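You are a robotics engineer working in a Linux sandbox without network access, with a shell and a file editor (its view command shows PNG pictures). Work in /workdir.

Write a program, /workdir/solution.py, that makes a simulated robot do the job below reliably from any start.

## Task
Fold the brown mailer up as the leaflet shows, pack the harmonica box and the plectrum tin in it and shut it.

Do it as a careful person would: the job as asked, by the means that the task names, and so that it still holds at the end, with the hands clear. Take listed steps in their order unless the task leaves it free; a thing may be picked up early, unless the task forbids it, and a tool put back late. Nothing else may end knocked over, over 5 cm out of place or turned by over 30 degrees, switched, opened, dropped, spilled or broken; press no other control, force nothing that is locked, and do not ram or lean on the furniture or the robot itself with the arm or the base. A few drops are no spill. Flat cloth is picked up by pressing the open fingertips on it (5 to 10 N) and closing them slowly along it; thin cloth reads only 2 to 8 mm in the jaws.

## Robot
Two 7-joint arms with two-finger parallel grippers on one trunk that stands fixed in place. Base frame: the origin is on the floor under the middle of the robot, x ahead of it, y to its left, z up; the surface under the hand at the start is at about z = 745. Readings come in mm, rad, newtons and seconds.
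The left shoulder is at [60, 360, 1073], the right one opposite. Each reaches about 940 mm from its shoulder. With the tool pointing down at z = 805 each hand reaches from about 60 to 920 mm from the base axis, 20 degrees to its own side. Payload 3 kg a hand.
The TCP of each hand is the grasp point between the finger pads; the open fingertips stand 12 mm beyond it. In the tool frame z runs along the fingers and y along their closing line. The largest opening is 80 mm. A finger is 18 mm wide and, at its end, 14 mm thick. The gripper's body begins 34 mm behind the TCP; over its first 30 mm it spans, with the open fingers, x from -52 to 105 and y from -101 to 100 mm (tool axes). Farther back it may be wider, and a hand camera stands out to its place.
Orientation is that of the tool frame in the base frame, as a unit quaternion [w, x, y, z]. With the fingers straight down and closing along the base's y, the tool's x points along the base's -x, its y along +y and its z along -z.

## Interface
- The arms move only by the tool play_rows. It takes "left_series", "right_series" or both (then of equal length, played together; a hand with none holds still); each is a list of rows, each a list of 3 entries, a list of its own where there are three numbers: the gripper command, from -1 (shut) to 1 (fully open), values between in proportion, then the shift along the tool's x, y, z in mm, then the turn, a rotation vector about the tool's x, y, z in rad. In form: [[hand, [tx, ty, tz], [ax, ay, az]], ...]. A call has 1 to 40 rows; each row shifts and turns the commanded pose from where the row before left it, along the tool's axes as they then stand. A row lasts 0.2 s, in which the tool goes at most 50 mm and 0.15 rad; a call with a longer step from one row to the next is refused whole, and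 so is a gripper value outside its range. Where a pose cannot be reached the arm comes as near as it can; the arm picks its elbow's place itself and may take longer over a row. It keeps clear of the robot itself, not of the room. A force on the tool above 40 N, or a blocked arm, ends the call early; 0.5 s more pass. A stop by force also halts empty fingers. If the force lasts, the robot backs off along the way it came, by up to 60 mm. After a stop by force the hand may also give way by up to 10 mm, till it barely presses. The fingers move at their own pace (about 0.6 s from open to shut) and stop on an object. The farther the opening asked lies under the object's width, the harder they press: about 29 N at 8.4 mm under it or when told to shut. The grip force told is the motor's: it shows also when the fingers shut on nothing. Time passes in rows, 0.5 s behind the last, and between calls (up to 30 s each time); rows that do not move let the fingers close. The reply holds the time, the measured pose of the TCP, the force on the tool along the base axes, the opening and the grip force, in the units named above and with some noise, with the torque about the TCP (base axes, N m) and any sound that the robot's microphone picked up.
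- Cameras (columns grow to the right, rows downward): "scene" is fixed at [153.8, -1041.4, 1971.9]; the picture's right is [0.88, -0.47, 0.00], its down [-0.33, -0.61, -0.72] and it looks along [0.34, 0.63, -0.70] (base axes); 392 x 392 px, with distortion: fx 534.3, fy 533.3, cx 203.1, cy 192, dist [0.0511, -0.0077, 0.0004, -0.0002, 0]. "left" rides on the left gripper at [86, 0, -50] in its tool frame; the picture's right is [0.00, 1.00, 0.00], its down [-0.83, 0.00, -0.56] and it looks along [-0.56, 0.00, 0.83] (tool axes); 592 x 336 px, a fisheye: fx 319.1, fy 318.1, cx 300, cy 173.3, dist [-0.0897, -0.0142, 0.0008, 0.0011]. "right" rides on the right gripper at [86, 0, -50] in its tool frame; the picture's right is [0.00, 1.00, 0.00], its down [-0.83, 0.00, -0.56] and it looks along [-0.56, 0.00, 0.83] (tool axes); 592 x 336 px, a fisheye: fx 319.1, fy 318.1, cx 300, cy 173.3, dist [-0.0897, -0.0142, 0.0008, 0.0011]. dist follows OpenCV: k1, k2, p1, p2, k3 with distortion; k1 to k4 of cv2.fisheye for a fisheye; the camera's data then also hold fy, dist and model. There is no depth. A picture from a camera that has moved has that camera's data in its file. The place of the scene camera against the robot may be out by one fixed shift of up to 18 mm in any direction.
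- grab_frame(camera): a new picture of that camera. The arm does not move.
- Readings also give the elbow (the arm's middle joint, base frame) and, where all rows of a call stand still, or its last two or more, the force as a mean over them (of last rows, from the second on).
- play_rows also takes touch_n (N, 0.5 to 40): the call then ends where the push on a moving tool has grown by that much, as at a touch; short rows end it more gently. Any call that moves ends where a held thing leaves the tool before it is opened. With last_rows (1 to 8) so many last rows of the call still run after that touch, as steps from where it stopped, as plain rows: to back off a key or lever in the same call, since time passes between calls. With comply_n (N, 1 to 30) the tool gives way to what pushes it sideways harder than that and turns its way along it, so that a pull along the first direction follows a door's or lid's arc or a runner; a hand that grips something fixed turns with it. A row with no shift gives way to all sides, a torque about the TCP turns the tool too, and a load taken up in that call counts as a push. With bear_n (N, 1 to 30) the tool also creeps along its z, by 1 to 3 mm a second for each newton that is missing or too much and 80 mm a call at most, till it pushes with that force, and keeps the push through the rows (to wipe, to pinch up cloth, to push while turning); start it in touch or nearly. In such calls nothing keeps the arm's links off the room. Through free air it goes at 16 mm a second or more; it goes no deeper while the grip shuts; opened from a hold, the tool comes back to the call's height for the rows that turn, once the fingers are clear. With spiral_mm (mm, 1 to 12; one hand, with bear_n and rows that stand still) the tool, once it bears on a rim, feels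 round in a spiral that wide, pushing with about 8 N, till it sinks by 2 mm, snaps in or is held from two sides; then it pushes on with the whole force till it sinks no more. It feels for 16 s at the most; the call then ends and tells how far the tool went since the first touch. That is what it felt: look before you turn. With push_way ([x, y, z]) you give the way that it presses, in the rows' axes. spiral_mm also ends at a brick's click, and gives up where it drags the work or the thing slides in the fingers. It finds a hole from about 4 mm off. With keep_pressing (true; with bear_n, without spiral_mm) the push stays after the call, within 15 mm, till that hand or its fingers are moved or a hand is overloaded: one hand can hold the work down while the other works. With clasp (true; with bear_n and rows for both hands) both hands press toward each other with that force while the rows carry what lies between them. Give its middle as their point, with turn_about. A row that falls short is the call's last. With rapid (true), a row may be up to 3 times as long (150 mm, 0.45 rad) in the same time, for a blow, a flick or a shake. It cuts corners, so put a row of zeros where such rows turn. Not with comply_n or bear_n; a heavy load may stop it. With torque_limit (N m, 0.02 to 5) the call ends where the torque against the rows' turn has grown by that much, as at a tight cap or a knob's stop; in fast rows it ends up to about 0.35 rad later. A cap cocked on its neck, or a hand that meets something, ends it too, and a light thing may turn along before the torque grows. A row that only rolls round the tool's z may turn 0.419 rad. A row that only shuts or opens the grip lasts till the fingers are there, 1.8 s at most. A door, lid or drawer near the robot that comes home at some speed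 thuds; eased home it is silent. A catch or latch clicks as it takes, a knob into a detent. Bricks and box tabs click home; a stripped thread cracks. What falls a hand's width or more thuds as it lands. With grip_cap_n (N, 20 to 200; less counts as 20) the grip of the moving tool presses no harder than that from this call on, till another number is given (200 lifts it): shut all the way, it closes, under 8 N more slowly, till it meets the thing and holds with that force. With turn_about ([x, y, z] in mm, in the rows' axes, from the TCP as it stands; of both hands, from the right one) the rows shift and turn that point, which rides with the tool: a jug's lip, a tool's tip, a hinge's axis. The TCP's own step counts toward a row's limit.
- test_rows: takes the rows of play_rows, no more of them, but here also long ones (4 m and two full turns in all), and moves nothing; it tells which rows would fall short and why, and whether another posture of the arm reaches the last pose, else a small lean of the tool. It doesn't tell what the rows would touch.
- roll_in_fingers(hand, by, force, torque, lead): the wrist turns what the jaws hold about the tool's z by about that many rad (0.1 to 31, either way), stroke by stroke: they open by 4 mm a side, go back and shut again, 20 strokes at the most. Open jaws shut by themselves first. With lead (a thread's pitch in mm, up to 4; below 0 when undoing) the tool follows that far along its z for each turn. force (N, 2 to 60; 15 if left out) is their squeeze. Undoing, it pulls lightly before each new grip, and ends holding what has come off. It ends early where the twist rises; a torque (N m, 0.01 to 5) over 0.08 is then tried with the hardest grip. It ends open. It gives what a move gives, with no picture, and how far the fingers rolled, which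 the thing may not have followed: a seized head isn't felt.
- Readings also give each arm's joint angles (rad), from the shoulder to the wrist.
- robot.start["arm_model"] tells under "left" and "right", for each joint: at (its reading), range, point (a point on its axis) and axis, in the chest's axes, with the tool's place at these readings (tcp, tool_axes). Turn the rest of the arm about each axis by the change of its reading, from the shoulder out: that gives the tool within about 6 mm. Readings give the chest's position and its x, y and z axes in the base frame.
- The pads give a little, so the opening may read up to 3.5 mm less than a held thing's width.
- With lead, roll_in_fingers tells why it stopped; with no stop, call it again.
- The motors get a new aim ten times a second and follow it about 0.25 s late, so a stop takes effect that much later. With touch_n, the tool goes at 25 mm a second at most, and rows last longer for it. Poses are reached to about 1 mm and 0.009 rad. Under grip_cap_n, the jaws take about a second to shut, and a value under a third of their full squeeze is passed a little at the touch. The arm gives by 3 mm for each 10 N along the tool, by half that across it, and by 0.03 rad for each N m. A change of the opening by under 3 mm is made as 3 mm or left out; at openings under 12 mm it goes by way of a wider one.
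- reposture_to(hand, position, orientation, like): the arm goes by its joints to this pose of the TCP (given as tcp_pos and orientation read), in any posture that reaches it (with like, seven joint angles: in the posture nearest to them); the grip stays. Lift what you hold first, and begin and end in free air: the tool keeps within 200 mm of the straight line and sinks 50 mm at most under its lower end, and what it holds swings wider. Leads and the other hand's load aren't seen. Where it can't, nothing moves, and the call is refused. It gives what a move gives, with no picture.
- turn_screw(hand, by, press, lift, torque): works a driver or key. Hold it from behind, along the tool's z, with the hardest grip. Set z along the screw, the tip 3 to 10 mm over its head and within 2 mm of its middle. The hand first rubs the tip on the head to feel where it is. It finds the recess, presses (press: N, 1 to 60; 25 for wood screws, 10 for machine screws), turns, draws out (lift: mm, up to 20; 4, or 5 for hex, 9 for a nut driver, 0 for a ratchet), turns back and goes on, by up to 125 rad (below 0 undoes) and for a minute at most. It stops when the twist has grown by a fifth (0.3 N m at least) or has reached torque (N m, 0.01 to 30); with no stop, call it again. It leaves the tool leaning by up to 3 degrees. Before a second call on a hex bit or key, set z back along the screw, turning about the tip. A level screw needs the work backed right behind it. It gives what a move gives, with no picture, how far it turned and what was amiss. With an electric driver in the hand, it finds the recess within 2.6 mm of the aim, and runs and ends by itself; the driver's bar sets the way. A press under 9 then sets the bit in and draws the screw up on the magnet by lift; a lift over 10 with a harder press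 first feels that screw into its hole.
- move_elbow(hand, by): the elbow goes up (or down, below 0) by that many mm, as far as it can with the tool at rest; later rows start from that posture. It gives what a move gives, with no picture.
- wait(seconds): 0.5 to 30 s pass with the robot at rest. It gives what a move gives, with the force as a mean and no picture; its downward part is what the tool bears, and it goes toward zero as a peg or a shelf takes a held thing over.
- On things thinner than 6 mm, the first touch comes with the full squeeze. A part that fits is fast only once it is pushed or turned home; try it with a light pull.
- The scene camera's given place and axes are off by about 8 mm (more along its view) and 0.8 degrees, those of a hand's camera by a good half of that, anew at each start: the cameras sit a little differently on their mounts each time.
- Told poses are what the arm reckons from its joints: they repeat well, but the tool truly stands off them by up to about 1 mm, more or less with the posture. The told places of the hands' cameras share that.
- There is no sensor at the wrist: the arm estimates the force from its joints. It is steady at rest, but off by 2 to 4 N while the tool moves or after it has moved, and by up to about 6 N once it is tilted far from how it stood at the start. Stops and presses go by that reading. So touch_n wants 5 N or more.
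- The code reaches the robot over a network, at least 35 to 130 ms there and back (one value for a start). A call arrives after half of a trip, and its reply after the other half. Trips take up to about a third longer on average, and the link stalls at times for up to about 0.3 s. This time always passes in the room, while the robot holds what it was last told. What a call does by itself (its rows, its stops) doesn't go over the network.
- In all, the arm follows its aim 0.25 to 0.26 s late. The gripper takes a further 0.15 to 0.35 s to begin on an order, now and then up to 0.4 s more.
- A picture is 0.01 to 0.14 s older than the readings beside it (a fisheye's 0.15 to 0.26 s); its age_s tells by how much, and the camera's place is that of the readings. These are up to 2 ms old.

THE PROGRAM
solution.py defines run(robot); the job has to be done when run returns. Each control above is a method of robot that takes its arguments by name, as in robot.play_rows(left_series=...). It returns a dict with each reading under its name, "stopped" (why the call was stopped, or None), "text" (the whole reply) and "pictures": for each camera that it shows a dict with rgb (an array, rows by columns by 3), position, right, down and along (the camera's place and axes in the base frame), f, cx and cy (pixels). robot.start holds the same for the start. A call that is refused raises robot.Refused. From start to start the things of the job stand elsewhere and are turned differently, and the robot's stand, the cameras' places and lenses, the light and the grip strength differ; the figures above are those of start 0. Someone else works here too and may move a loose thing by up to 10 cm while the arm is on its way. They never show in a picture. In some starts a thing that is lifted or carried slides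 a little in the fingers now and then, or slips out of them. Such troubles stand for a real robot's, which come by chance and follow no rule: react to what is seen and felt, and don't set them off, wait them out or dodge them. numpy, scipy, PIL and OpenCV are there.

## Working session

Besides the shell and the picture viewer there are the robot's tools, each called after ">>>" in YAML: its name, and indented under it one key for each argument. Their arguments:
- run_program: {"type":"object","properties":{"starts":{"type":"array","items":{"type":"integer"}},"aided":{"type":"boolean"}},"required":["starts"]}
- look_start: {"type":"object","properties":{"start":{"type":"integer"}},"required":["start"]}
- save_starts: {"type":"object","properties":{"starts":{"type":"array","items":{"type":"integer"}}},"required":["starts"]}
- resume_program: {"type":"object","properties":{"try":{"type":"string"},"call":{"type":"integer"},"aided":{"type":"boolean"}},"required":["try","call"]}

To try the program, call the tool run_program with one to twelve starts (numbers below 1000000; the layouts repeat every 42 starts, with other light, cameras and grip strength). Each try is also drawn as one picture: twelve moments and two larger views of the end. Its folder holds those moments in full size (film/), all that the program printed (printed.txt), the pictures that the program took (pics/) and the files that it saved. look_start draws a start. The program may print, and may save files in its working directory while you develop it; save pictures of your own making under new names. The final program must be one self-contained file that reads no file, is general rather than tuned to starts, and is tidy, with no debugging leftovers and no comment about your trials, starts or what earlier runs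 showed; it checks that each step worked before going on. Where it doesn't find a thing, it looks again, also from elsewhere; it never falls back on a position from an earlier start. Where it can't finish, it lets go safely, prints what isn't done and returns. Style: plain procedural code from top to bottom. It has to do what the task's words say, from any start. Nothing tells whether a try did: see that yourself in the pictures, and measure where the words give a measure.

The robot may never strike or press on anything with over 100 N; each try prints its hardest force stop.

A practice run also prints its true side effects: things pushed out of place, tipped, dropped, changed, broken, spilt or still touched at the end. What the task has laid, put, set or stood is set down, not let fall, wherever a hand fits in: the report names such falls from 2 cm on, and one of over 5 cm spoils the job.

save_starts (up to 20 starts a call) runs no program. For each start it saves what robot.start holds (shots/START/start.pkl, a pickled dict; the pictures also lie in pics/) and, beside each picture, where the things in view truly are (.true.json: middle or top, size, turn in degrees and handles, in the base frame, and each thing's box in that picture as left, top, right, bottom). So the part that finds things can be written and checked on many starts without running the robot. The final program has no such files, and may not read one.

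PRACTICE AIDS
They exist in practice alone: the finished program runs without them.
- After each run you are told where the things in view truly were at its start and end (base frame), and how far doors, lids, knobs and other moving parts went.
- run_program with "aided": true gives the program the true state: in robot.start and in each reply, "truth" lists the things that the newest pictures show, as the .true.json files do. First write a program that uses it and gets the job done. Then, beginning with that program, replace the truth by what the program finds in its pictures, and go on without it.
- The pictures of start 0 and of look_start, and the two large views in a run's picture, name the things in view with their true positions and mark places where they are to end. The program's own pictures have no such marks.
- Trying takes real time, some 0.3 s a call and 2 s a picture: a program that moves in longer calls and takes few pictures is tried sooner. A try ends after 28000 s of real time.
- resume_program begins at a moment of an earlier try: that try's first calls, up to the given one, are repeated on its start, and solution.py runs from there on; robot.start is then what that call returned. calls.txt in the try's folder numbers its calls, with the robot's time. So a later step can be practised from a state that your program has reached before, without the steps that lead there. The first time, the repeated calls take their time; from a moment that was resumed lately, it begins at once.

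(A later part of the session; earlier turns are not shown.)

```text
truly, parts that move: brown mailer left inner wall turns from 90 (shut) to 0 (open) degrees: 0 at the start, -0.6 to 101.7 on the way, 89.4 at the end; brown mailer left wall top turns from 90 (shut) to 0 (open) degrees: 0 at the start, -0.8 to 99.3 on the way, 89.9 at the end; brown mailer left back ear turns from 90 (shut) to 0 (open) degrees: 0 at the start, -0.8 to 171.4 on the way, 89.5 at the end; brown mailer left outer wall turns from 90 (shut) to 0 (open) degrees: -0 at the start, -3 to 90.5 on the way, 89.6 at the end; brown mailer left lid wing turns from 90 (shut) to 0 (open) degrees: 0 at the start, -0.5 to 172 on the way, 93.3 at the end; brown mailer right inner wall turns from 90 (shut) to 0 (open) degrees: 0 at the start, -0.5 to 101.7 on the way, 88.9 at the end; brown mailer right wall top turns from 90 (shut) to 0 (open) degrees: 0 at the start, -0.7 to 98.4 on the way, 90.5 at the end; brown mailer right back ear turns from 90 (shut) to 0 (open) degrees: 0 at the start, -0.8 to 170.5 on the way, 89.5 at the end

start 433: the program ran to its end; ended at 655 s after 292 calls; force stops 2, the hardest at 40 N; side effects: none; picture: runs/062_start433/film.png
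truly, at the start (base frame, mm): brown mailer middle [510.0, -28.0, 746.0], turned -76.0 degrees; harmonica box middle [726.0, 166.0, 756.0], turned 172.0 degrees; brown mailer inside top [514.0, -27.0, 748.0], turned -76.0 degrees; plectrum tin middle [589.0, -330.0, 754.0], turned 67.0 degrees; brown mailer right inner wall middle [555.0, -212.0, 746.0], turned to 0.0 degrees (shut 90.0, open 0.0); brown mailer right wall top middle [547.0, -179.0, 746.0], turned to 0.0 degrees (shut 90.0, open 0.0); brown mailer right front ear middle [452.0, -156.0, 746.0], turned to -0.0 degrees (shut 90.0, open 0.0); brown mailer right outer wall middle [538.0, -145.0, 746.0], turned to -0.0 degrees (shut 90.0, open 0.0); brown mailer left wall top middle [473.0, 122.0, 746.0], turned to 0.0 degrees (shut 90.0, open 0.0); brown mailer left outer wall middle [481.0, 88.0, 746.0], turned to -0.0 degrees (shut 90.0, open 0.0); brown mailer left back ear middle [568.0, 99.0, 746.0], turned to 0.0 degrees (shut 90.0, open 0.0); brown mailer left inner wall middle [465.0, 155.0, 746.0], turned to 0.0 degrees (shut 90.0, open 0.0); brown mailer right back ear middle [620.0, -115.0, 746.0], turned to 0.0 degrees (shut 90.0, open 0.0); brown mailer left front ear middle [399.0, 58.0, 746.0], turned to -0.0 degrees (shut 90.0, open 0.0); brown mailer left lid wing middle [656.0, 111.0, 746.0], turned to 0.0 degrees (shut 90.0, open 0.0); brown mailer front wall middle [425.0, -49.0, 746.0], turned to 0.0 degrees (shut 90.0, open 0.0)
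truly, at the end (base frame, mm): brown mailer right wall top middle [480.0, -84.0, 810.0], turned to 88.1 degrees (shut 90.0, open 0.0); brown mailer left wall top middle [488.0, 86.0, 810.0], turned to 88.5 degrees (shut 90.0, open 0.0); brown mailer right outer wall middle [480.0, -88.0, 778.0], turned to 89.6 degrees (shut 90.0, open 0.0); brown mailer right inner wall middle [480.0, -80.0, 779.0], turned to 91.3 degrees (shut 90.0, open 0.0); brown mailer right lid wing middle [481.0, -75.0, 785.0], turned to 92.7 degrees (shut 90.0, open 0.0); brown mailer left lid wing middle [488.0, 76.0, 786.0], turned to 93.8 degrees (shut 90.0, open 0.0); brown mailer left outer wall middle [488.0, 89.0, 778.0], turned to 89.6 degrees (shut 90.0, open 0.0); brown mailer left inner wall middle [488.0, 82.0, 779.0], turned to 90.8 degrees (shut 90.0, open 0.0); reel nut middle [440.0, -455.0, 752.0], turned -90.0 degrees; brown mailer lid middle [485.0, 1.0, 809.0], turned to 89.9 degrees (shut 90.0, open 0.0); reel table middle [515.0, -470.0, 752.0], turned -90.0 degrees; brown mailer tuck flap middle [430.0, 3.0, 780.0], turned to 89.7 degrees (shut 90.0, open 0.0); brown mailer front wall middle [427.0, 4.0, 778.0], turned to 89.2 degrees (shut 90.0, open 0.0); brown mailer back wall middle [540.0, -2.0, 778.0], turned to 90.9 degrees (shut 90.0, open 0.0); playback head middle [390.0, -535.0, 765.0], turned -90.0 degrees; roller cap middle [460.0, -550.0, 751.0], turned -90.0 degrees
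truly, parts that move: brown mailer right inner wall turns from 90 (shut) to 0 (open) degrees: 0 at the start, -0.7 to 111.4 on the way, 91.3 at the end; brown mailer right wall top turns from 90 (shut) to 0 (open) degrees: 0 at the start, -0.9 to 98.3 on the way, 88.1 at the end; brown mailer right front ear turns from 90 (shut) to 0 (open) degrees: -0 at the start, -0 to 152.2 on the way, 89.5 at the end; brown mailer right outer wall turns from 90 (shut) to 0 (open) degrees: -0 at the start, -3.1 to 90.5 on the way, 89.6 at the end; brown mailer left wall top turns from 90 (shut) to 0 (open) degrees: 0 at the start, -0.6 to 99.2 on the way, 88.5 at the end; brown mailer left outer wall turns from 90 (shut) to 0 (open) degrees: -0 at the start, -2.5 to 90.5 on the way, 89.6 at the end; brown mailer left back ear turns from 90 (shut) to 0 (open) degrees: 0 at the start, -0.7 to 170.8 on the way, 89.5 at the end; brown mailer left inner wall turns from 90 (shut) to 0 (open) degrees: 0 at the start, -0.4 to 110.5 on the way, 90.8 at the end

start 439: the program ran to its end; ended at 781 s after 347 calls; force stops 13, the hardest at 58 N; side effects: none; picture: runs/062_start439/film.png
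truly, at the start (base frame, mm): brown mailer middle [562.0, 29.0, 746.0], turned -130.0 degrees; harmonica box middle [719.0, 230.0, 756.0], turned -55.0 degrees; brown mailer inside top [565.0, 26.0, 748.0], turned -130.0 degrees; plectrum tin middle [716.0, -249.0, 754.0], turned 143.0 degrees; brown mailer left front ear middle [567.0, 169.0, 746.0], turned to -0.0 degrees (shut 90.0, open 0.0); brown mailer left inner wall middle [684.0, 174.0, 746.0], turned to 0.0 degrees (shut 90.0, open 0.0); brown mailer left wall top middle [662.0, 147.0, 746.0], turned to 0.0 degrees (shut 90.0, open 0.0); brown mailer left outer wall middle [640.0, 121.0, 746.0], turned to -0.0 degrees (shut 90.0, open 0.0); reel table middle [615.0, -420.0, 752.0], turned -90.0 degrees; brown mailer right lid wing middle [632.0, -160.0, 746.0], turned to 0.0 degrees (shut 90.0, open 0.0); reel nut middle [540.0, -405.0, 752.0], turned -90.0 degrees; brown mailer left back ear middle [699.0, 57.0, 746.0], turned to 0.0 degrees (shut 90.0, open 0.0); brown mailer front wall middle [495.0, 85.0, 746.0], turned to 0.0 degrees (shut 90.0, open 0.0); empty reel middle [740.0, -452.0, 750.0], turned -90.0 degrees; brown mailer right back ear middle [558.0, -111.0, 746.0], turned to 0.0 degrees (shut 90.0, open 0.0); guide roller middle [625.0, -500.0, 754.0], turned -90.0 degrees
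truly, at the end (base frame, mm): brown mailer right wall top middle [523.0, -82.0, 810.0], turned to 87.9 degrees (shut 90.0, open 0.0); brown mailer left wall top middle [529.0, 88.0, 810.0], turned to 89.3 degrees (shut 90.0, open 0.0); brown mailer right outer wall middle [523.0, -85.0, 778.0], turned to 89.6 degrees (shut 90.0, open 0.0); reel nut middle [540.0, -405.0, 752.0], turned -90.0 degrees; brown mailer right inner wall middle [523.0, -78.0, 779.0], turned to 91.5 degrees (shut 90.0, open 0.0); brown mailer right lid wing middle [524.0, -72.0, 785.0], turned to 94.1 degrees (shut 90.0, open 0.0); brown mailer left lid wing middle [529.0, 79.0, 785.0], turned to 93.4 degrees (shut 90.0, open 0.0); brown mailer left outer wall middle [529.0, 92.0, 778.0], turned to 89.6 degrees (shut 90.0, open 0.0); brown mailer left inner wall middle [529.0, 84.0, 779.0], turned to 90.0 degrees (shut 90.0, open 0.0); reel table middle [615.0, -420.0, 752.0], turned -90.0 degrees; brown mailer lid middle [526.0, 3.0, 808.0], turned to 90.3 degrees (shut 90.0, open 0.0); playback head middle [490.0, -485.0, 765.0], turned -90.0 degrees; brown mailer tuck flap middle [472.0, 5.0, 779.0], turned to 89.4 degrees (shut 90.0, open 0.0); brown mailer front wall middle [469.0, 5.0, 778.0], turned to 89.4 degrees (shut 90.0, open 0.0); roller cap middle [560.0, -500.0, 751.0], turned -90.0 degrees; brown mailer back wall middle [582.0, 1.0, 778.0], turned to 90.9 degrees (shut 90.0, open 0.0)
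truly, parts that move: brown mailer left front ear turns from 90 (shut) to 0 (open) degrees: -0 at the start, -0 to 154.7 on the way, 89.5 at the end; brown mailer left inner wall turns from 90 (shut) to 0 (open) degrees: 0 at the start, -0.8 to 105.9 on the way, 90 at the end; brown mailer left wall top turns from 90 (shut) to 0 (open) degrees: 0 at the start, -1.1 to 99.1 on the way, 89.3 at the end; brown mailer left outer wall turns from 90 (shut) to 0 (open) degrees: -0 at the start, -3.3 to 90.4 on the way, 89.6 at the end; brown mailer right lid wing turns from 90 (shut) to 0 (open) degrees: 0 at the start, 0 to 172 on the way, 94.1 at the end; brown mailer left back ear turns from 90 (shut) to 0 (open) degrees: 0 at the start, -0.8 to 171.9 on the way, 89.5 at the end; brown mailer front wall turns from 90 (shut) to 0 (open) degrees: 0 at the start, -7.6 to 123.4 on the way, 89.4 at the end; brown mailer right back ear turns from 90 (shut) to 0 (open) degrees: 0 at the start, -0.8 to 171.9 on the way, 89.5 at the end

start 440: the program ran to its end; ended at 606 s after 256 calls; force stops 2, the hardest at 40 N; side effects: none; picture: runs/062_start440/film.png
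truly, at the start (base frame, mm): brown mailer middle [491.0, 61.0, 746.0], turned -66.0 degrees; harmonica box middle [748.0, 316.0, 756.0], turned 156.0 degrees; brown mailer inside top [495.0, 62.0, 748.0], turned -66.0 degrees; plectrum tin middle [742.0, -235.0, 754.0], turned -145.0 degrees; brown mailer right inner wall middle [568.0, -112.0, 746.0], turned to 0.0 degrees (shut 90.0, open 0.0); brown mailer right wall top middle [554.0, -81.0, 746.0], turned to 0.0 degrees (shut 90.0, open 0.0); brown mailer right outer wall middle [540.0, -49.0, 746.0], turned to -0.0 degrees (shut 90.0, open 0.0); brown mailer right back ear middle [615.0, -5.0, 746.0], turned to 0.0 degrees (shut 90.0, open 0.0); brown mailer left lid wing middle [610.0, 223.0, 746.0], turned to 0.0 degrees (shut 90.0, open 0.0); brown mailer right front ear middle [456.0, -75.0, 746.0], turned to -0.0 degrees (shut 90.0, open 0.0); brown mailer left back ear middle [525.0, 196.0, 746.0], turned to 0.0 degrees (shut 90.0, open 0.0); reel table middle [565.0, -370.0, 752.0], turned -90.0 degrees; brown mailer right lid wing middle [691.0, 40.0, 746.0], turned to 0.0 degrees (shut 90.0, open 0.0); reel nut middle [490.0, -355.0, 752.0], turned -90.0 degrees; empty reel middle [690.0, -402.0, 750.0], turned -90.0 degrees; brown mailer lid middle [650.0, 131.0, 746.0], turned to -0.0 degrees (shut 90.0, open 0.0)
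truly, at the end (base frame, mm): brown mailer right wall top middle [488.0, -32.0, 810.0], turned to 87.5 degrees (shut 90.0, open 0.0); brown mailer left wall top middle [492.0, 139.0, 810.0], turned to 88.7 degrees (shut 90.0, open 0.0); reel nut middle [490.0, -355.0, 752.0], turned -90.0 degrees; brown mailer right outer wall middle [488.0, -35.0, 778.0], turned to 89.6 degrees (shut 90.0, open 0.0); brown mailer right inner wall middle [488.0, -28.0, 779.0], turned to 91.8 degrees (shut 90.0, open 0.0); brown mailer right lid wing middle [488.0, -22.0, 786.0], turned to 94.0 degrees (shut 90.0, open 0.0); brown mailer left lid wing middle [492.0, 128.0, 786.0], turned to 97.3 degrees (shut 90.0, open 0.0); brown mailer left outer wall middle [492.0, 142.0, 778.0], turned to 89.6 degrees (shut 90.0, open 0.0); brown mailer left inner wall middle [492.0, 135.0, 779.0], turned to 90.6 degrees (shut 90.0, open 0.0); reel table middle [565.0, -370.0, 752.0], turned -90.0 degrees; brown mailer lid middle [490.0, 54.0, 809.0], turned to 89.5 degrees (shut 90.0, open 0.0); playback head middle [440.0, -435.0, 765.0], turned -90.0 degrees; brown mailer tuck flap middle [436.0, 55.0, 780.0], turned to 90.1 degrees (shut 90.0, open 0.0); brown mailer front wall middle [433.0, 55.0, 778.0], turned to 89.2 degrees (shut 90.0, open 0.0); roller cap middle [510.0, -450.0, 751.0], turned -90.0 degrees; brown mailer back wall middle [546.0, 52.0, 778.0], turned to 91.1 degrees (shut 90.0, open 0.0)
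truly, parts that move: brown mailer right inner wall turns from 90 (shut) to 0 (open) degrees: 0 at the start, -1.1 to 113.1 on the way, 91.8 at the end; brown mailer right wall top turns from 90 (shut) to 0 (open) degrees: 0 at the start, -1.3 to 90.2 on the way, 87.5 at the end; brown mailer right outer wall turns from 90 (shut) to 0 (open) degrees: -0 at the start, -3.3 to 90.5 on the way, 89.6 at the end; brown mailer right back ear turns from 90 (shut) to 0 (open) degrees: 0 at the start, -0.6 to 171.7 on the way, 89.5 at the end; brown mailer left lid wing turns from 90 (shut) to 0 (open) degrees: 0 at the start, 0 to 172 on the way, 97.3 at the end; brown mailer right front ear turns from 90 (shut) to 0 (open) degrees: -0 at the start, -0 to 151.4 on the way, 89.5 at the end; brown mailer left back ear turns from 90 (shut) to 0 (open) degrees: 0 at the start, -0.6 to 171.9 on the way, 89.5 at the end; brown mailer right lid wing turns from 90 (shut) to 0 (open) degrees: 0 at the start, 0 to 172 on the way, 94 at the end

start 441: the program ran to its end; ended at 659 s after 279 calls; force stops 0; side effects: none; picture: runs/062_start441/film.png
truly, at the start (base frame, mm): brown mailer middle [416.0, -54.0, 746.0], turned -99.0 degrees; harmonica box middle [602.0, 164.0, 756.0], turned -46.0 degrees; brown mailer inside top [420.0, -55.0, 748.0], turned -99.0 degrees; plectrum tin middle [521.0, -366.0, 754.0], turned -107.0 degrees; brown mailer left wall top middle [441.0, 99.0, 746.0], turned to 0.0 degrees (shut 90.0, open 0.0); brown mailer left outer wall middle [435.0, 65.0, 746.0], turned to -0.0 degrees (shut 90.0, open 0.0); brown mailer right lid wing middle [573.0, -181.0, 746.0], turned to 0.0 degrees (shut 90.0, open 0.0);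 brown mailer right back ear middle [484.0, -176.0, 746.0], turned to 0.0 degrees (shut 90.0, open 0.0); brown mailer left back ear middle [519.0, 41.0, 746.0], turned to 0.0 degrees (shut 90.0, open 0.0); brown mailer left inner wall middle [446.0, 133.0, 746.0], turned to 0.0 degrees (shut 90.0, open 0.0); brown mailer right inner wall middle [386.0, -241.0, 746.0], turned to 0.0 degrees (shut 90.0, open 0.0); brown mailer right wall top middle [391.0, -207.0, 746.0], turned to 0.0 degrees (shut 90.0, open 0.0); brown mailer left front ear middle [348.0, 68.0, 746.0], turned to -0.0 degrees (shut 90.0, open 0.0); brown mailer right outer wall middle [397.0, -172.0, 746.0], turned to -0.0 degrees (shut 90.0, open 0.0); brown mailer left lid wing middle [605.0, 17.0, 746.0], turned to 0.0 degrees (shut 90.0, open 0.0); brown mailer back wall middle [503.0, -68.0, 746.0], turned to -0.0 degrees (shut 90.0, open 0.0)
truly, at the end (base frame, mm): brown mailer right wall top middle [474.0, -185.0, 810.0], turned to 88.1 degrees (shut 90.0, open 0.0); brown mailer left wall top middle [459.0, -16.0, 809.0], turned to 94.0 degrees (shut 90.0, open 0.0); brown mailer right outer wall middle [474.0, -189.0, 778.0], turned to 89.6 degrees (shut 90.0, open 0.0); brown mailer right inner wall middle [473.0, -182.0, 779.0], turned to 91.3 degrees (shut 90.0, open 0.0); brown mailer right lid wing middle [473.0, -174.0, 786.0], turned to 97.0 degrees (shut 90.0, open 0.0); reel table middle [465.0, -520.0, 752.0], turned -90.0 degrees; reel nut middle [390.0, -505.0, 752.0], turned -90.0 degrees; brown mailer left lid wing middle [460.0, -26.0, 786.0], turned to 95.5 degrees (shut 90.0, open 0.0); brown mailer left outer wall middle [459.0, -12.0, 778.0], turned to 89.6 degrees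 (shut 90.0, open 0.0); brown mailer left inner wall middle [459.0, -20.0, 778.0], turned to 85.3 degrees (shut 90.0, open 0.0); brown mailer lid middle [467.0, -101.0, 809.0], turned to 89.6 degrees (shut 90.0, open 0.0); empty reel middle [590.0, -552.0, 750.0], turned -90.0 degrees; guide roller middle [475.0, -600.0, 754.0], turned -90.0 degrees; brown mailer tuck flap middle [413.0, -105.0, 781.0], turned to 90.0 degrees (shut 90.0, open 0.0); brown mailer front wall middle [410.0, -105.0, 778.0], turned to 89.3 degrees (shut 90.0, open 0.0); roller cap middle [410.0, -600.0, 751.0], turned -90.0 degrees
truly, parts that move: brown mailer left wall top turns from 90 (shut) to 0 (open) degrees: 0 at the start, -1 to 99.1 on the way, 94 at the end; brown mailer left outer wall turns from 90 (shut) to 0 (open) degrees: -0 at the start, -3.2 to 90.5 on the way, 89.6 at the end; brown mailer right lid wing turns from 90 (shut) to 0 (open) degrees: 0 at the start, -0.8 to 172 on the way, 97 at the end; brown mailer right back ear turns from 90 (shut) to 0 (open) degrees: 0 at the start, -0.8 to 171.6 on the way, 89.5 at the end; brown mailer left back ear turns from 90 (shut) to 0 (open) degrees: 0 at the start, -0.8 to 171.5 on the way, 89.5 at the end; brown mailer left inner wall turns from 90 (shut) to 0 (open) degrees: 0 at the start, -0.7 to 105.2 on the way, 85.3 at the end; brown mailer right inner wall turns from 90 (shut) to 0 (open) degrees: 0 at the start, 0 to 111.6 on the way, 91.3 at the end; brown mailer right wall top turns from 90 (shut) to 0 (open) degrees: 0 at the start, -0.2 to 91.8 on the way, 88.1 at the end

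start 442: the program ran to its end; ended at 330 s after 192 calls; force stops 1, the hardest at 40 N; side effects: none; picture: runs/062_start442/film.png
truly, at the start (base frame, mm): brown mailer middle [632.0, -165.0, 746.0], turned -104.0 degrees; harmonica box middle [794.0, 163.0, 756.0], turned 38.0 degrees; brown mailer inside top [636.0, -166.0, 748.0], turned -104.0 degrees; plectrum tin middle [845.0, -377.0, 754.0], turned -116.0 degrees; record head middle [540.0, -665.0, 765.0], turned -90.0 degrees; erase head middle [540.0, -625.0, 765.0], turned -90.0 degrees; head holder middle [540.0, -665.0, 752.0], turned -90.0 degrees; playback head middle [540.0, -585.0, 765.0], turned -90.0 degrees; cross screwdriver middle [538.0, -910.0, 760.0], turned -90.0 degrees; roller cap middle [610.0, -600.0, 751.0], turned -90.0 degrees; head cover middle [605.0, -860.0, 762.0], turned -90.0 degrees; reel nut middle [590.0, -505.0, 752.0], turned -90.0 degrees
truly, at the end (base frame, mm): brown mailer middle [710.0, 2.0, 747.0], turned -131.0 degrees; harmonica box middle [509.0, 222.0, 756.0], turned -90.0 degrees; brown mailer inside top [713.0, -1.0, 748.0], turned -131.0 degrees; plectrum tin middle [833.0, -401.0, 754.0], turned -90.0 degrees; brown mailer right inner wall middle [585.0, -141.0, 747.0], turned to -0.0 degrees (shut 90.0, open 0.0); brown mailer front wall middle [643.0, 59.0, 747.0], turned to -0.0 degrees (shut 90.0, open 0.0); brown mailer right wall top middle [608.0, -115.0, 747.0], turned to 0.0 degrees (shut 90.0, open 0.0); brown mailer left front ear middle [717.0, 142.0, 747.0], turned to 0.2 degrees (shut 90.0, open 0.0); brown mailer right outer wall middle [631.0, -89.0, 747.0], turned to -0.0 degrees (shut 90.0,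 open 0.0); brown mailer right back ear middle [703.0, -138.0, 747.0], turned to 0.0 degrees (shut 90.0, open 0.0); brown mailer right front ear middle [572.0, -24.0, 747.0], turned to 0.0 degrees (shut 90.0, open 0.0); brown mailer right lid wing middle [775.0, -189.0, 747.0], turned to -0.0 degrees (shut 90.0, open 0.0); brown mailer left outer wall middle [788.0, 92.0, 747.0], turned to 0.0 degrees (shut 90.0, open 0.0); brown mailer left wall top middle [811.0, 118.0, 747.0], turned to -0.0 degrees (shut 90.0, open 0.0); brown mailer left inner wall middle [834.0, 144.0, 747.0], turned to -0.0 degrees (shut 90.0, open 0.0); reel nut middle [590.0, -505.0, 752.0], turned -90.0 degrees
truly, parts that move: brown mailer front wall turns from 90 (shut) to 0 (open) degrees: 0 at the start, 0 to 0 on the way, -0 at the end; brown mailer right front ear turns from 90 (shut) to 0 (open) degrees: -0 at the start, -0 to -0 on the way, 0 at the end; brown mailer left front ear turns from 90 (shut) to 0 (open) degrees: -0 at the start, -0 to 0.3 on the way, 0.2 at the end; brown mailer right outer wall turns from 90 (shut) to 0 (open) degrees: -0 at the start, -0 to -0 on the way, -0 at the end; brown mailer right wall top turns from 90 (shut) to 0 (open) degrees: 0 at the start, 0 to 0 on the way, 0 at the end; brown mailer right inner wall turns from 90 (shut) to 0 (open) degrees: 0 at the start, 0 to 0 on the way, -0 at the end; brown mailer right back ear turns from 90 (shut) to 0 (open) degrees: 0 at the start, 0 to 0.1 on the way, 0 at the end; brown mailer back wall turns from 90 (shut) to 0 (open) degrees: -0 at the start, -0 to -0 on the way, -0 at the end

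start 443: the program ran to its end; ended at 621 s after 254 calls; force stops 0; side effects: none; picture: runs/062_start443/film.png
truly, at the start (base frame, mm): brown mailer middle [543.0, -5.0, 746.0], turned -96.0 degrees; harmonica box middle [691.0, 245.0, 756.0], turned -40.0 degrees; brown mailer inside top [547.0, -5.0, 748.0], turned -96.0 degrees; plectrum tin middle [688.0, -356.0, 754.0], turned 85.0 degrees; brown mailer left wall top middle [559.0, 149.0, 746.0], turned to 0.0 degrees (shut 90.0, open 0.0); brown mailer left outer wall middle [555.0, 114.0, 746.0], turned to -0.0 degrees (shut 90.0, open 0.0); brown mailer left inner wall middle [563.0, 183.0, 746.0], turned to 0.0 degrees (shut 90.0, open 0.0); brown mailer left front ear middle [468.0, 114.0, 746.0], turned to -0.0 degrees (shut 90.0, open 0.0); brown mailer left back ear middle [641.0, 95.0, 746.0], turned to 0.0 degrees (shut 90.0, open 0.0); brown mailer front wall middle [455.0, 4.0, 746.0], turned to 0.0 degrees (shut 90.0, open 0.0); brown mailer back wall middle [630.0, -14.0, 746.0], turned to -0.0 degrees (shut 90.0, open 0.0); brown mailer left lid wing middle [727.0, 76.0, 746.0], turned to 0.0 degrees (shut 90.0, open 0.0); brown mailer right inner wall middle [522.0, -193.0, 746.0], turned to 0.0 degrees (shut 90.0, open 0.0); brown mailer right wall top middle [526.0, -159.0, 746.0], turned to 0.0 degrees (shut 90.0, open 0.0); brown mailer lid middle [716.0, -23.0, 746.0], turned to -0.0 degrees (shut 90.0, open 0.0); brown mailer right back ear middle [617.0, -123.0, 746.0], turned to 0.0 degrees (shut 90.0, open 0.0)
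truly, at the end (base frame, mm): brown mailer middle [483.0, 5.0, 746.0], turned -89.0 degrees; brown mailer right wall top middle [485.0, -81.0, 809.0], turned to 93.7 degrees (shut 90.0, open 0.0); brown mailer left wall top middle [482.0, 90.0, 809.0], turned to 94.2 degrees (shut 90.0, open 0.0); brown mailer right outer wall middle [485.0, -84.0, 778.0], turned to 89.6 degrees (shut 90.0, open 0.0); brown mailer right lid wing middle [485.0, -70.0, 786.0], turned to 94.8 degrees (shut 90.0, open 0.0); brown mailer right inner wall middle [485.0, -77.0, 778.0], turned to 85.6 degrees (shut 90.0, open 0.0); brown mailer left lid wing middle [482.0, 80.0, 786.0], turned to 93.4 degrees (shut 90.0, open 0.0); brown mailer left outer wall middle [482.0, 93.0, 778.0], turned to 89.6 degrees (shut 90.0, open 0.0); brown mailer left front ear middle [450.0, 89.0, 777.0], turned to 89.5 degrees (shut 90.0, open 0.0); brown mailer left inner wall middle [482.0, 86.0, 778.0], turned to 85.1 degrees (shut 90.0, open 0.0); reel nut middle [490.0, -455.0, 752.0], turned -90.0 degrees; brown mailer lid middle [484.0, 5.0, 810.0], turned to 88.8 degrees (shut 90.0, open 0.0); reel table middle [565.0, -470.0, 752.0], turned -90.0 degrees; brown mailer tuck flap middle [430.0, 3.0, 782.0], turned to 90.8 degrees (shut 90.0, open 0.0); brown mailer front wall middle [427.0, 3.0, 778.0], turned to 89.2 degrees (shut 90.0, open 0.0); brown mailer back wall middle [539.0, 6.0, 778.0], turned to 91.0 degrees (shut 90.0, open 0.0)
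truly, parts that move: brown mailer left wall top turns from 90 (shut) to 0 (open) degrees: 0 at the start, -0.9 to 99.2 on the way, 94.2 at the end; brown mailer left outer wall turns from 90 (shut) to 0 (open) degrees: -0 at the start, -3.1 to 90.5 on the way, 89.6 at the end; brown mailer left inner wall turns from 90 (shut) to 0 (open) degrees: 0 at the start, -0.6 to 107.6 on the way, 85.1 at the end; brown mailer left front ear turns from 90 (shut) to 0 (open) degrees: -0 at the start, -0 to 153.8 on the way, 89.5 at the end; brown mailer left back ear turns from 90 (shut) to 0 (open) degrees: 0 at the start, -0.6 to 171.2 on the way, 89.5 at the end; brown mailer front wall turns from 90 (shut) to 0 (open) degrees: 0 at the start, -7 to 123.7 on the way, 89.2 at the end; brown mailer back wall turns from 90 (shut) to 0 (open) degrees: -0 at the start, -3.6 to 134.8 on the way, 91 at the end; brown mailer left lid wing turns from 90 (shut) to 0 (open) degrees: 0 at the start, -0.2 to 172 on the way, 93.4 at the end

start 444: the program ran to its end; ended at 676 s after 298 calls; force stops 0; side effects: none; picture: runs/062_start444/film.png
truly, at the start (base frame, mm): brown mailer middle [581.0, 8.0, 746.0], turned -81.0 degrees; harmonica box middle [685.0, 299.0, 756.0], turned -53.0 degrees; brown mailer inside top [585.0, 8.0, 748.0], turned -81.0 degrees; plectrum tin middle [746.0, -193.0, 754.0], turned -114.0 degrees; brown mailer right inner wall middle [610.0, -179.0, 746.0], turned to 0.0 degrees (shut 90.0, open 0.0); brown mailer right wall top middle [605.0, -145.0, 746.0], turned to 0.0 degrees (shut 90.0, open 0.0); brown mailer left inner wall middle [553.0, 195.0, 746.0], turned to 0.0 degrees (shut 90.0, open 0.0); brown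 mailer right outer wall middle [600.0, -111.0, 746.0], turned to -0.0 degrees (shut 90.0, open 0.0); brown mailer left wall top middle [558.0, 161.0, 746.0], turned to 0.0 degrees (shut 90.0, open 0.0); brown mailer right back ear middle [684.0, -88.0, 746.0], turned to 0.0 degrees (shut 90.0, open 0.0); brown mailer left outer wall middle [563.0, 126.0, 746.0], turned to -0.0 degrees (shut 90.0, open 0.0); reel table middle [615.0, -420.0, 752.0], turned -90.0 degrees; brown mailer left front ear middle [479.0, 103.0, 746.0], turned to -0.0 degrees (shut 90.0, open 0.0); brown mailer right front ear middle [512.0, -114.0, 746.0], turned to -0.0 degrees (shut 90.0, open 0.0); reel nut middle [540.0, -405.0, 752.0], turned -90.0 degrees; brown mailer right lid wing middle [769.0, -65.0, 746.0], turned to 0.0 degrees (shut 90.0, open 0.0)
truly, at the end (base frame, mm): brown mailer middle [578.0, 12.0, 746.0], turned -92.0 degrees; harmonica box middle [559.0, 2.0, 759.0], turned -89.0 degrees; brown mailer inside top [582.0, 12.0, 748.0], turned -92.0 degrees; plectrum tin middle [607.0, 9.0, 757.0], turned -92.0 degrees; brown mailer right wall top middle [576.0, -74.0, 810.0], turned to 87.5 degrees (shut 90.0, open 0.0); brown mailer right lid wing middle [575.0, -64.0, 830.0], turned to 93.3 degrees (shut 90.0, open 0.0); brown mailer right outer wall middle [576.0, -77.0, 778.0], turned to 89.6 degrees (shut 90.0, open 0.0); brown mailer right inner wall middle [576.0, -70.0, 779.0], turned to 91.8 degrees (shut 90.0, open 0.0); brown mailer front wall middle [522.0, 13.0, 778.0], turned to 90.7 degrees (shut 90.0, open 0.0); brown mailer tuck flap middle [525.0, 13.0, 882.0], turned to 47.1 degrees (shut 90.0, open 0.0); brown mailer lid middle [593.0, 11.0, 847.0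], turned to 45.9 degrees (shut 90.0, open 0.0); brown mailer back wall middle [634.0, 10.0, 778.0], turned to 91.2 degrees (shut 90.0, open 0.0); brown mailer left lid wing middle [579.0, 87.0, 830.0], turned to 94.5 degrees (shut 90.0, open 0.0); brown mailer left inner wall middle [580.0, 93.0, 778.0], turned to 85.3 degrees (shut 90.0, open 0.0); brown mailer left wall top middle [580.0, 97.0, 809.0], turned to 94.0 degrees (shut 90.0, open 0.0); brown mailer left outer wall middle [581.0, 100.0, 778.0], turned to 89.6 degrees (shut 90.0, open 0.0)
truly, parts that move: brown mailer right inner wall turns from 90 (shut) to 0 (open) degrees: 0 at the start, -0.4 to 113.2 on the way, 91.8 at the end; brown mailer right wall top turns from 90 (shut) to 0 (open) degrees: 0 at the start, -0.6 to 91.4 on the way, 87.5 at the end; brown mailer left inner wall turns from 90 (shut) to 0 (open) degrees: 0 at the start, -0.8 to 110.9 on the way, 85.3 at the end; brown mailer right outer wall turns from 90 (shut) to 0 (open) degrees: -0 at the start, -2.5 to 90.4 on the way, 89.6 at the end; brown mailer left wall top turns from 90 (shut) to 0 (open) degrees: 0 at the start, -1.1 to 99.1 on the way, 94 at the end; brown mailer right back ear turns from 90 (shut) to 0 (open) degrees: 0 at the start, -0.8 to 171 on the way, 89.5 at the end; brown mailer left outer wall turns from 90 (shut) to 0 (open) degrees: -0 at the start, -3.2 to 90.5 on the way, 89.6 at the end; brown mailer left front ear turns from 90 (shut) to 0 (open) degrees: -0 at the start, -0 to 154.5 on the way, 89.5 at the end

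start 445: the program ran to its end; ended at 574 s after 231 calls; force stops 0; side effects: band mailer right side is still touched; band mailer left roll is still touched; picture: runs/062_start445/film.png
truly, at the start (base frame, mm): brown mailer middle [553.0, 25.0, 746.0], turned -116.0 degrees; harmonica box middle [713.0, 335.0, 756.0], turned 65.0 degrees; brown mailer inside top [556.0, 23.0, 748.0], turned -116.0 degrees; plectrum tin middle [738.0, -251.0, 754.0], turned -6.0 degrees; brown mailer left front ear middle [522.0, 161.0, 746.0], turned to -0.0 degrees (shut 90.0, open 0.0); reel table middle [565.0, -370.0, 752.0], turned -90.0 degrees; brown mailer right lid wing middle [667.0, -141.0, 746.0], turned to 0.0 degrees (shut 90.0, open 0.0); brown mailer left wall top middle [619.0, 164.0, 746.0], turned to 0.0 degrees (shut 90.0, open 0.0); brown mailer left inner wall middle [634.0, 195.0, 746.0], turned to 0.0 degrees (shut 90.0, open 0.0); reel nut middle [490.0, -355.0, 752.0], turned -90.0 degrees; brown mailer left outer wall middle [604.0, 133.0, 746.0], turned to -0.0 degrees (shut 90.0, open 0.0); brown mailer right back ear middle [583.0, -112.0, 746.0], turned to 0.0 degrees (shut 90.0, open 0.0); empty reel middle [690.0, -402.0, 750.0], turned -90.0 degrees; brown mailer right inner wall middle [471.0, -146.0, 746.0], turned to 0.0 degrees (shut 90.0, open 0.0); brown mailer front wall middle [474.0, 63.0, 746.0], turned to 0.0 degrees (shut 90.0, open 0.0); brown mailer right wall top middle [486.0, -115.0, 746.0], turned to 0.0 degrees (shut 90.0, open 0.0)
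truly, at the end (base frame, mm): brown mailer middle [479.0, 54.0, 747.0], turned -92.0 degrees; harmonica box middle [713.0, 335.0, 756.0], turned 65.0 degrees; brown mailer inside top [483.0, 54.0, 748.0], turned -92.0 degrees; plectrum tin middle [508.0, 51.0, 758.0], turned 88.0 degrees; brown mailer left wall top middle [482.0, 139.0, 809.0], turned to 95.0 degrees (shut 90.0, open 0.0); brown mailer right wall top middle [477.0, -30.0, 810.0], turned to 88.5 degrees (shut 90.0, open 0.0); brown mailer right outer wall middle [477.0, -34.0, 779.0], turned to 90.4 degrees (shut 90.0, open 0.0); brown mailer right inner wall middle [477.0, -27.0, 779.0], turned to 90.9 degrees (shut 90.0, open 0.0); brown mailer left outer wall middle [482.0, 143.0, 778.0], turned to 89.6 degrees (shut 90.0, open 0.0); brown mailer left inner wall middle [482.0, 136.0, 778.0], turned to 85.3 degrees (shut 90.0, open 0.0); brown mailer left front ear middle [450.0, 140.0, 777.0], turned to 89.5 degrees (shut 90.0, open 0.0); brown mailer left back ear middle [514.0, 138.0, 777.0], turned to 89.5 degrees (shut 90.0, open 0.0); brown mailer left lid wing middle [573.0, 127.0, 859.0], turned to 93.6 degrees (shut 90.0, open 0.0); brown mailer front wall middle [422.0, 56.0, 778.0], turned to 89.4 degrees (shut 90.0, open 0.0); brown mailer right lid wing middle [568.0, -23.0, 859.0], turned to 95.0 degrees (shut 90.0, open 0.0); brown mailer back wall middle [536.0, 52.0, 778.0], turned to 89.3 degrees (shut 90.0, open 0.0)
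truly, parts that move: brown mailer left front ear turns from 90 (shut) to 0 (open) degrees: -0 at the start, -0 to 155.2 on the way, 89.5 at the end; brown mailer right lid wing turns from 90 (shut) to 0 (open) degrees: 0 at the start, -0.4 to 172 on the way, 95 at the end; brown mailer left wall top turns from 90 (shut) to 0 (open) degrees: 0 at the start, -0.7 to 99.2 on the way, 95 at the end; brown mailer left inner wall turns from 90 (shut) to 0 (open) degrees: 0 at the start, -0.5 to 109.9 on the way, 85.3 at the end; brown mailer left outer wall turns from 90 (shut) to 0 (open) degrees: -0 at the start, -2.7 to 90.5 on the way, 89.6 at the end; brown mailer right back ear turns from 90 (shut) to 0 (open) degrees: 0 at the start, -0.9 to 169.9 on the way, 90 at the end; brown mailer right inner wall turns from 90 (shut) to 0 (open) degrees: 0 at the start, -0.2 to 107.4 on the way, 90.9 at the end; brown mailer front wall turns from 90 (shut) to 0 (open) degrees: 0 at the start, -5.3 to 123 on the way, 89.4 at the end

start 446: the program ran to its end; ended at 648 s after 278 calls; force stops 0; side effects: none; picture: runs/062_start446/film.png
truly, at the start (base frame, mm): brown mailer middle [427.0, 162.0, 746.0], turned -103.0 degrees; harmonica box middle [588.0, 331.0, 756.0], turned 180.0 degrees; brown mailer inside top [431.0, 161.0, 748.0], turned -103.0 degrees; plectrum tin middle [655.0, -123.0, 754.0], turned -106.0 degrees; brown mailer right inner wall middle [383.0, -22.0, 746.0], turned to 0.0 degrees (shut 90.0, open 0.0); brown mailer right wall top middle [391.0, 11.0, 746.0], turned to 0.0 degrees (shut 90.0, open 0.0); brown mailer right outer wall middle [399.0, 45.0, 746.0], turned to -0.0 degrees (shut 90.0, open 0.0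); brown mailer left inner wall middle [471.0, 346.0, 746.0], turned to 0.0 degrees (shut 90.0, open 0.0); brown mailer left wall top middle [463.0, 313.0, 746.0], turned to 0.0 degrees (shut 90.0, open 0.0); brown mailer right back ear middle [485.0, 35.0, 746.0], turned to 0.0 degrees (shut 90.0, open 0.0); brown mailer left outer wall middle [455.0, 279.0, 746.0], turned to -0.0 degrees (shut 90.0, open 0.0); brown mailer left back ear middle [537.0, 249.0, 746.0], turned to 0.0 degrees (shut 90.0, open 0.0); brown mailer right front ear middle [317.0, 75.0, 746.0], turned to -0.0 degrees (shut 90.0, open 0.0); brown mailer left front ear middle [368.0, 289.0, 746.0], turned to -0.0 degrees (shut 90.0, open 0.0); brown mailer right lid wing middle [573.0, 24.0, 746.0], turned to 0.0 degrees (shut 90.0, open 0.0); brown mailer left lid wing middle [620.0, 219.0, 746.0], turned to 0.0 degrees (shut 90.0, open 0.0)
truly, at the end (base frame, mm): brown mailer middle [467.0, 44.0, 746.0], turned -89.0 degrees; brown mailer right wall top middle [468.0, -41.0, 810.0], turned to 88.1 degrees (shut 90.0, open 0.0); brown mailer left wall top middle [466.0, 130.0, 810.0], turned to 88.5 degrees (shut 90.0, open 0.0); brown mailer right outer wall middle [468.0, -44.0, 778.0], turned to 89.6 degrees (shut 90.0, open 0.0); reel table middle [465.0, -370.0, 752.0], turned -90.0 degrees; reel nut middle [390.0, -355.0, 752.0], turned -90.0 degrees; brown mailer right inner wall middle [468.0, -37.0, 779.0], turned to 91.3 degrees (shut 90.0, open 0.0); brown mailer right lid wing middle [468.0, -31.0, 786.0], turned to 94.8 degrees (shut 90.0, open 0.0); brown mailer left lid wing middle [466.0, 119.0, 786.0], turned to 95.1 degrees (shut 90.0, open 0.0); brown mailer left outer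 wall middle [466.0, 133.0, 778.0], turned to 89.6 degrees (shut 90.0, open 0.0); brown mailer left inner wall middle [466.0, 126.0, 779.0], turned to 90.8 degrees (shut 90.0, open 0.0); brown mailer lid middle [468.0, 44.0, 809.0], turned to 89.5 degrees (shut 90.0, open 0.0); empty reel middle [590.0, -402.0, 750.0], turned -90.0 degrees; guide roller middle [475.0, -450.0, 754.0], turned -90.0 degrees; playback head middle [340.0, -435.0, 765.0], turned -90.0 degrees; brown mailer tuck flap middle [413.0, 44.0, 781.0], turned to 90.1 degrees (shut 90.0, open 0.0)
truly, parts that move: brown mailer right inner wall turns from 90 (shut) to 0 (open) degrees: 0 at the start, 0 to 112.5 on the way, 91.3 at the end; brown mailer right wall top turns from 90 (shut) to 0 (open) degrees: 0 at the start, -0.1 to 90.5 on the way, 88.1 at the end; brown mailer right outer wall turns from 90 (shut) to 0 (open) degrees: -0 at the start, -1.5 to 90.5 on the way, 89.6 at the end; brown mailer left inner wall turns from 90 (shut) to 0 (open) degrees: 0 at the start, -0.5 to 109 on the way, 90.8 at the end; brown mailer left wall top turns from 90 (shut) to 0 (open) degrees: 0 at the start, -0.7 to 99.3 on the way, 88.5 at the end; brown mailer right back ear turns from 90 (shut) to 0 (open) degrees: 0 at the start, -0.8 to 171.5 on the way, 89.5 at the end; brown mailer left outer wall turns from 90 (shut) to 0 (open) degrees: -0 at the start, -2.7 to 90.5 on the way, 89.6 at the end; brown mailer left back ear turns from 90 (shut) to 0 (open) degrees: 0 at the start, -0.8 to 172 on the way, 89.5 at the end
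```

```bash
cd /workdir; for d in runs/062_*; do echo $d $(grep -h "FAILED\|CRASH\|DONE\|Trouble\|LOST" $d/log.txt|cut -c1-130); done; for s in 461 444; do echo == $s; sed -n '/step 4/,$p' runs/062_start$s/log.txt | cut -c1-170; done
```

```text
runs/062_start423 164 382s FAILED a move was cut short: stopped in row 7 (right hand): the force on the tool passed its limit at 51 N (the readings
runs/062_start432 DONE
runs/062_start433 DONE
runs/062_start439 Trouble while laying out: a move was cut short: stopped in row 8 (right hand): the force on the tool passed its limit at 41 N (the Trouble while laying out: a move was cut short: stopped in row 7 (right hand): the force on the tool passed its limit at 58 N (the Trouble while laying out: a move was cut short: stopped in row 7 (right hand): the force on the tool passed its limit at 58 N (the Trouble while laying out: a move was cut short: stopped in row 7 (right hand): the force on the tool passed its limit at 52 N (the Trouble while laying out: a move was cut short: stopped in row 7 (right hand): the force on the tool passed its limit at 53 N (the Trouble while laying out: a move was cut short: stopped in row 6 (right hand): the force on the tool passed its limit at 40 N (the DONE
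runs/062_start440 Trouble while laying out: a move was cut short: stopped in row 11 (left hand): the force on the tool passed its limit at 40 N (the DONE
runs/062_start441 DONE
runs/062_start442 Trouble while laying out: a move was cut short: a place is out of reach Trouble while laying out: a move was cut short: a place is out of reach Trouble while laying out: a move was cut short: a place is out of reach Trouble while laying out: a move was cut short: a place is out of reach Trouble while laying out: a move was cut short: a place is out of reach Trouble while laying out: a move was cut short: a place is out of reach Trouble while laying out: a move was cut short: a place is out of reach Trouble while laying out: a move was cut short: a place is out of reach Trouble while laying out: a move was cut short: a place is out of reach Trouble while laying out: a move was cut short: a place is out of reach 192 330s FAILED the blank cannot be laid straight M-46,110,1 y-41 t0
runs/062_start443 DONE
runs/062_start444 298 676s FAILED the lid does not stay folded
runs/062_start445 231 574s FAILED the holding hand does not bear on the mailer |l F0,-1,17 e2,1,5 |r F7,1,2 M-5,1,1 y0 t0
runs/062_start446 DONE
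runs/062_start461 Trouble with the lid: a move was cut short: stopped in row 10 (left hand): the force on the tool passed its limit at 44 N (the rea 282 660s FAILED the lid does not stay folded M0,7,0 y4 t0
== 461
#### step 4 fold_lid_flaps from call 170
177 417s fold_wing- |r w3.0 > lw=94
      seen ok 0.03 1.5,-2.5,0.3 
182 427s   leave_card M-1,3,0 y0 t0
183 431s let_go_of_front M-1,3,0 y0 t0
186 442s hold_upright_front |l w3.0
193 460s fold_wing |l w3.0 > rw=128
      seen ok 0.07 -1.1,-2.0,0.8 
199 474s hold_top- |l w3.0 |r F0,-1,18 e-1,2,7 > rw=94
202 480s   leave_card- |r F0,-1,18 e-1,2,7
203 484s let_go_of_front- |r F0,-1,18 e-1,3,7
      seen ok 0.08 -1.1,-0.1,0.6 
212 506s   leave_card- |r F1,-1,19 e-1,3,7 > L=-54 T=53
213 508s fold_tuck- |r F1,-1,20 e-1,3,7
      seen ok 0.02 -1.0,-0.5,0.6 L -50/-54
#### step 5 pack_tin from call 215
220 524s hold_top |l F-3,2,22 e0,2,7 |r F0,-2,20 e-1,2,7
      item plec 2.2,0.8,0.3 true [629.0, -355.0, 754.0] 0
227 540s pick plec |l F-3,0,24 e0,2,7 |r w50.5
228 544s carry |l F-3,1,22 e0,2,7 |r w50.5
229 546s carry |l F-3,1,23 e0,2,7 |r w50.5
      item plec -0.8,1.1,0.1 true [458.0, -30.0, 757.0] 0
      item plec -0.4,1.6,-0.0 true [486.0, -31.0, 757.0] 0
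#### step 6 pack_harmonica from call 238
242 570s hold_top- |l F-1,-1,22 e1,2,7 |r F1,-2,19 e-1,2,7
      item harm 0.6,-3.4,0.6 true [624.0, 191.0, 756.0] 0
249 586s pick- harm |l w33.2 |r F0,-2,20 e-1,3,7
250 590s carry- |l w33.0 |r F0,-2,20 e-1,3,7
251 592s carry- |l w33.0 |r F0,-2,20 e-1,3,7
      item harm -0.8,-1.9,0.1 true [439.0, -27.0, 759.0] 0
#### step 7 shut from call 255
      seen ok 0.05 0.5,-3.3,-0.2 L -52/-56
   !! call 261 ['stopped in row 10 (left hand): the force on the tool passed its limit at 44 N ']
   !! call 263 ['stopped in row 9 (left hand): the force on the tool passed its limit at 47 N ']
Trouble with the lid: a move was cut short: stopped in row 10 (left hand): the force on the tool passed its limit at 44 N (the readings are from after the stop); the comm
266 622s back_off- > B=91 L=20 T=57 M-9,8,0 y0 t0
      seen ok 0.09 0.8,-2.4,0.6 L 21/20; T 58/57
273 641s shut_lid- > L=41 T=51 M-2,14,0 y0 t0
      seen ok 0.10 0.5,-3.3,-1.3 F 80/90; L 30/41; T 84/51
280 658s shut_lid- > L=44 M-1,17,0 y1 t0
      seen ok 0.12 -0.2,-7.3,-4.8 F 80/91; L 29/44; T 87/50
282 660s FAILED the lid does not stay folded M0,7,0 y4 t0
fold:972 < shut:1471 < run:1626
== 444
#### step 4 fold_lid_flaps from call 190
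197 444s fold_wing- |r w2.9 > lw=95
      seen ok 0.03 2.5,-1.5,0.3 
202 453s   leave_card
203 456s let_go_of_front
206 466s hold_upright_front |l w2.9 M-3,0,1 y0 t0
213 484s fold_wing |l w2.9 > rw=127 M-3,0,1 y0 t0
      seen ok 0.09 0.7,-0.3,0.5 
219 498s hold_top- |l w2.9 |r F2,1,18 e0,2,7 > rw=94
222 504s   leave_card- |r F3,1,13 e0,2,5
223 507s let_go_of_front- |r F2,1,13 e0,2,5
      seen ok 0.10 0.5,-1.1,0.5 
232 528s   leave_card- |r F2,2,12 e0,2,5 > L=-55 T=53
233 530s fold_tuck- |r F4,2,12 e0,2,5
      seen ok 0.08 1.6,-0.2,0.6 L -53/-55
#### step 5 pack_tin from call 235
239 544s hold_top |l F-2,-1,22 e1,1,7 |r F3,0,14 e0,2,5
      item plec 0.8,-0.4,0.4 true [688.0, -287.0, 754.0] 0
246 559s pick plec |l F-1,-1,23 e1,1,7 |r w50.3
247 564s carry |l F0,-1,19 e1,1,6 |r w50.3 > lt=95 li=85 M-2,0,5 y0 t3
248 566s carry |l F3,0,18 e3,1,5 |r w50.3
      item plec 1.6,0.7,0.5 true [523.0, 4.0, 759.0] 1
      item plec 1.5,-1.1,1.2 true [552.0, 5.0, 758.0] 1
#### step 6 pack_harmonica from call 257
262 591s hold_top- |l F3,0,17 e3,1,5 |r F2,1,20 e-1,2,7 M-4,0,0 y0 t0
      item harm -0.0,-0.1,-0.3 true [680.0, 296.0, 756.0] 0
269 607s pick- harm |l w32.8 M-8,0,1 y0 t0
270 611s carry- |l w32.8 M-9,3,1 y-2 t0
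271 613s carry- |l F0,2,6 w32.8 M-9,3,1 y-2 t1
      item harm -1.6,0.6,-0.3 true [506.0, 2.0, 759.0] 0
#### step 7 shut from call 275
      seen ok 0.03 0.8,0.4,0.3 L -56/-57
282 640s shut_lid- > L=41 T=48 M-2,18,0 y0 t0
      seen ok 0.08 1.8,-0.8,0.3 F 79/90; L 41/41; T 82/48
289 657s shut_lid- > L=44 M-2,20,0 y0 t0
      seen ok 0.13 1.4,-0.4,0.2 F 75/90; L 44/44; T 84/47
296 674s shut_lid- M-2,17,0 y0 t0
      seen ok 0.11 1.7,-0.4,0.4 F 71/91; L 46/46; T 90/47
298 676s FAILED the lid does not stay folded
fold:972 < shut:1471 < run:1626
```

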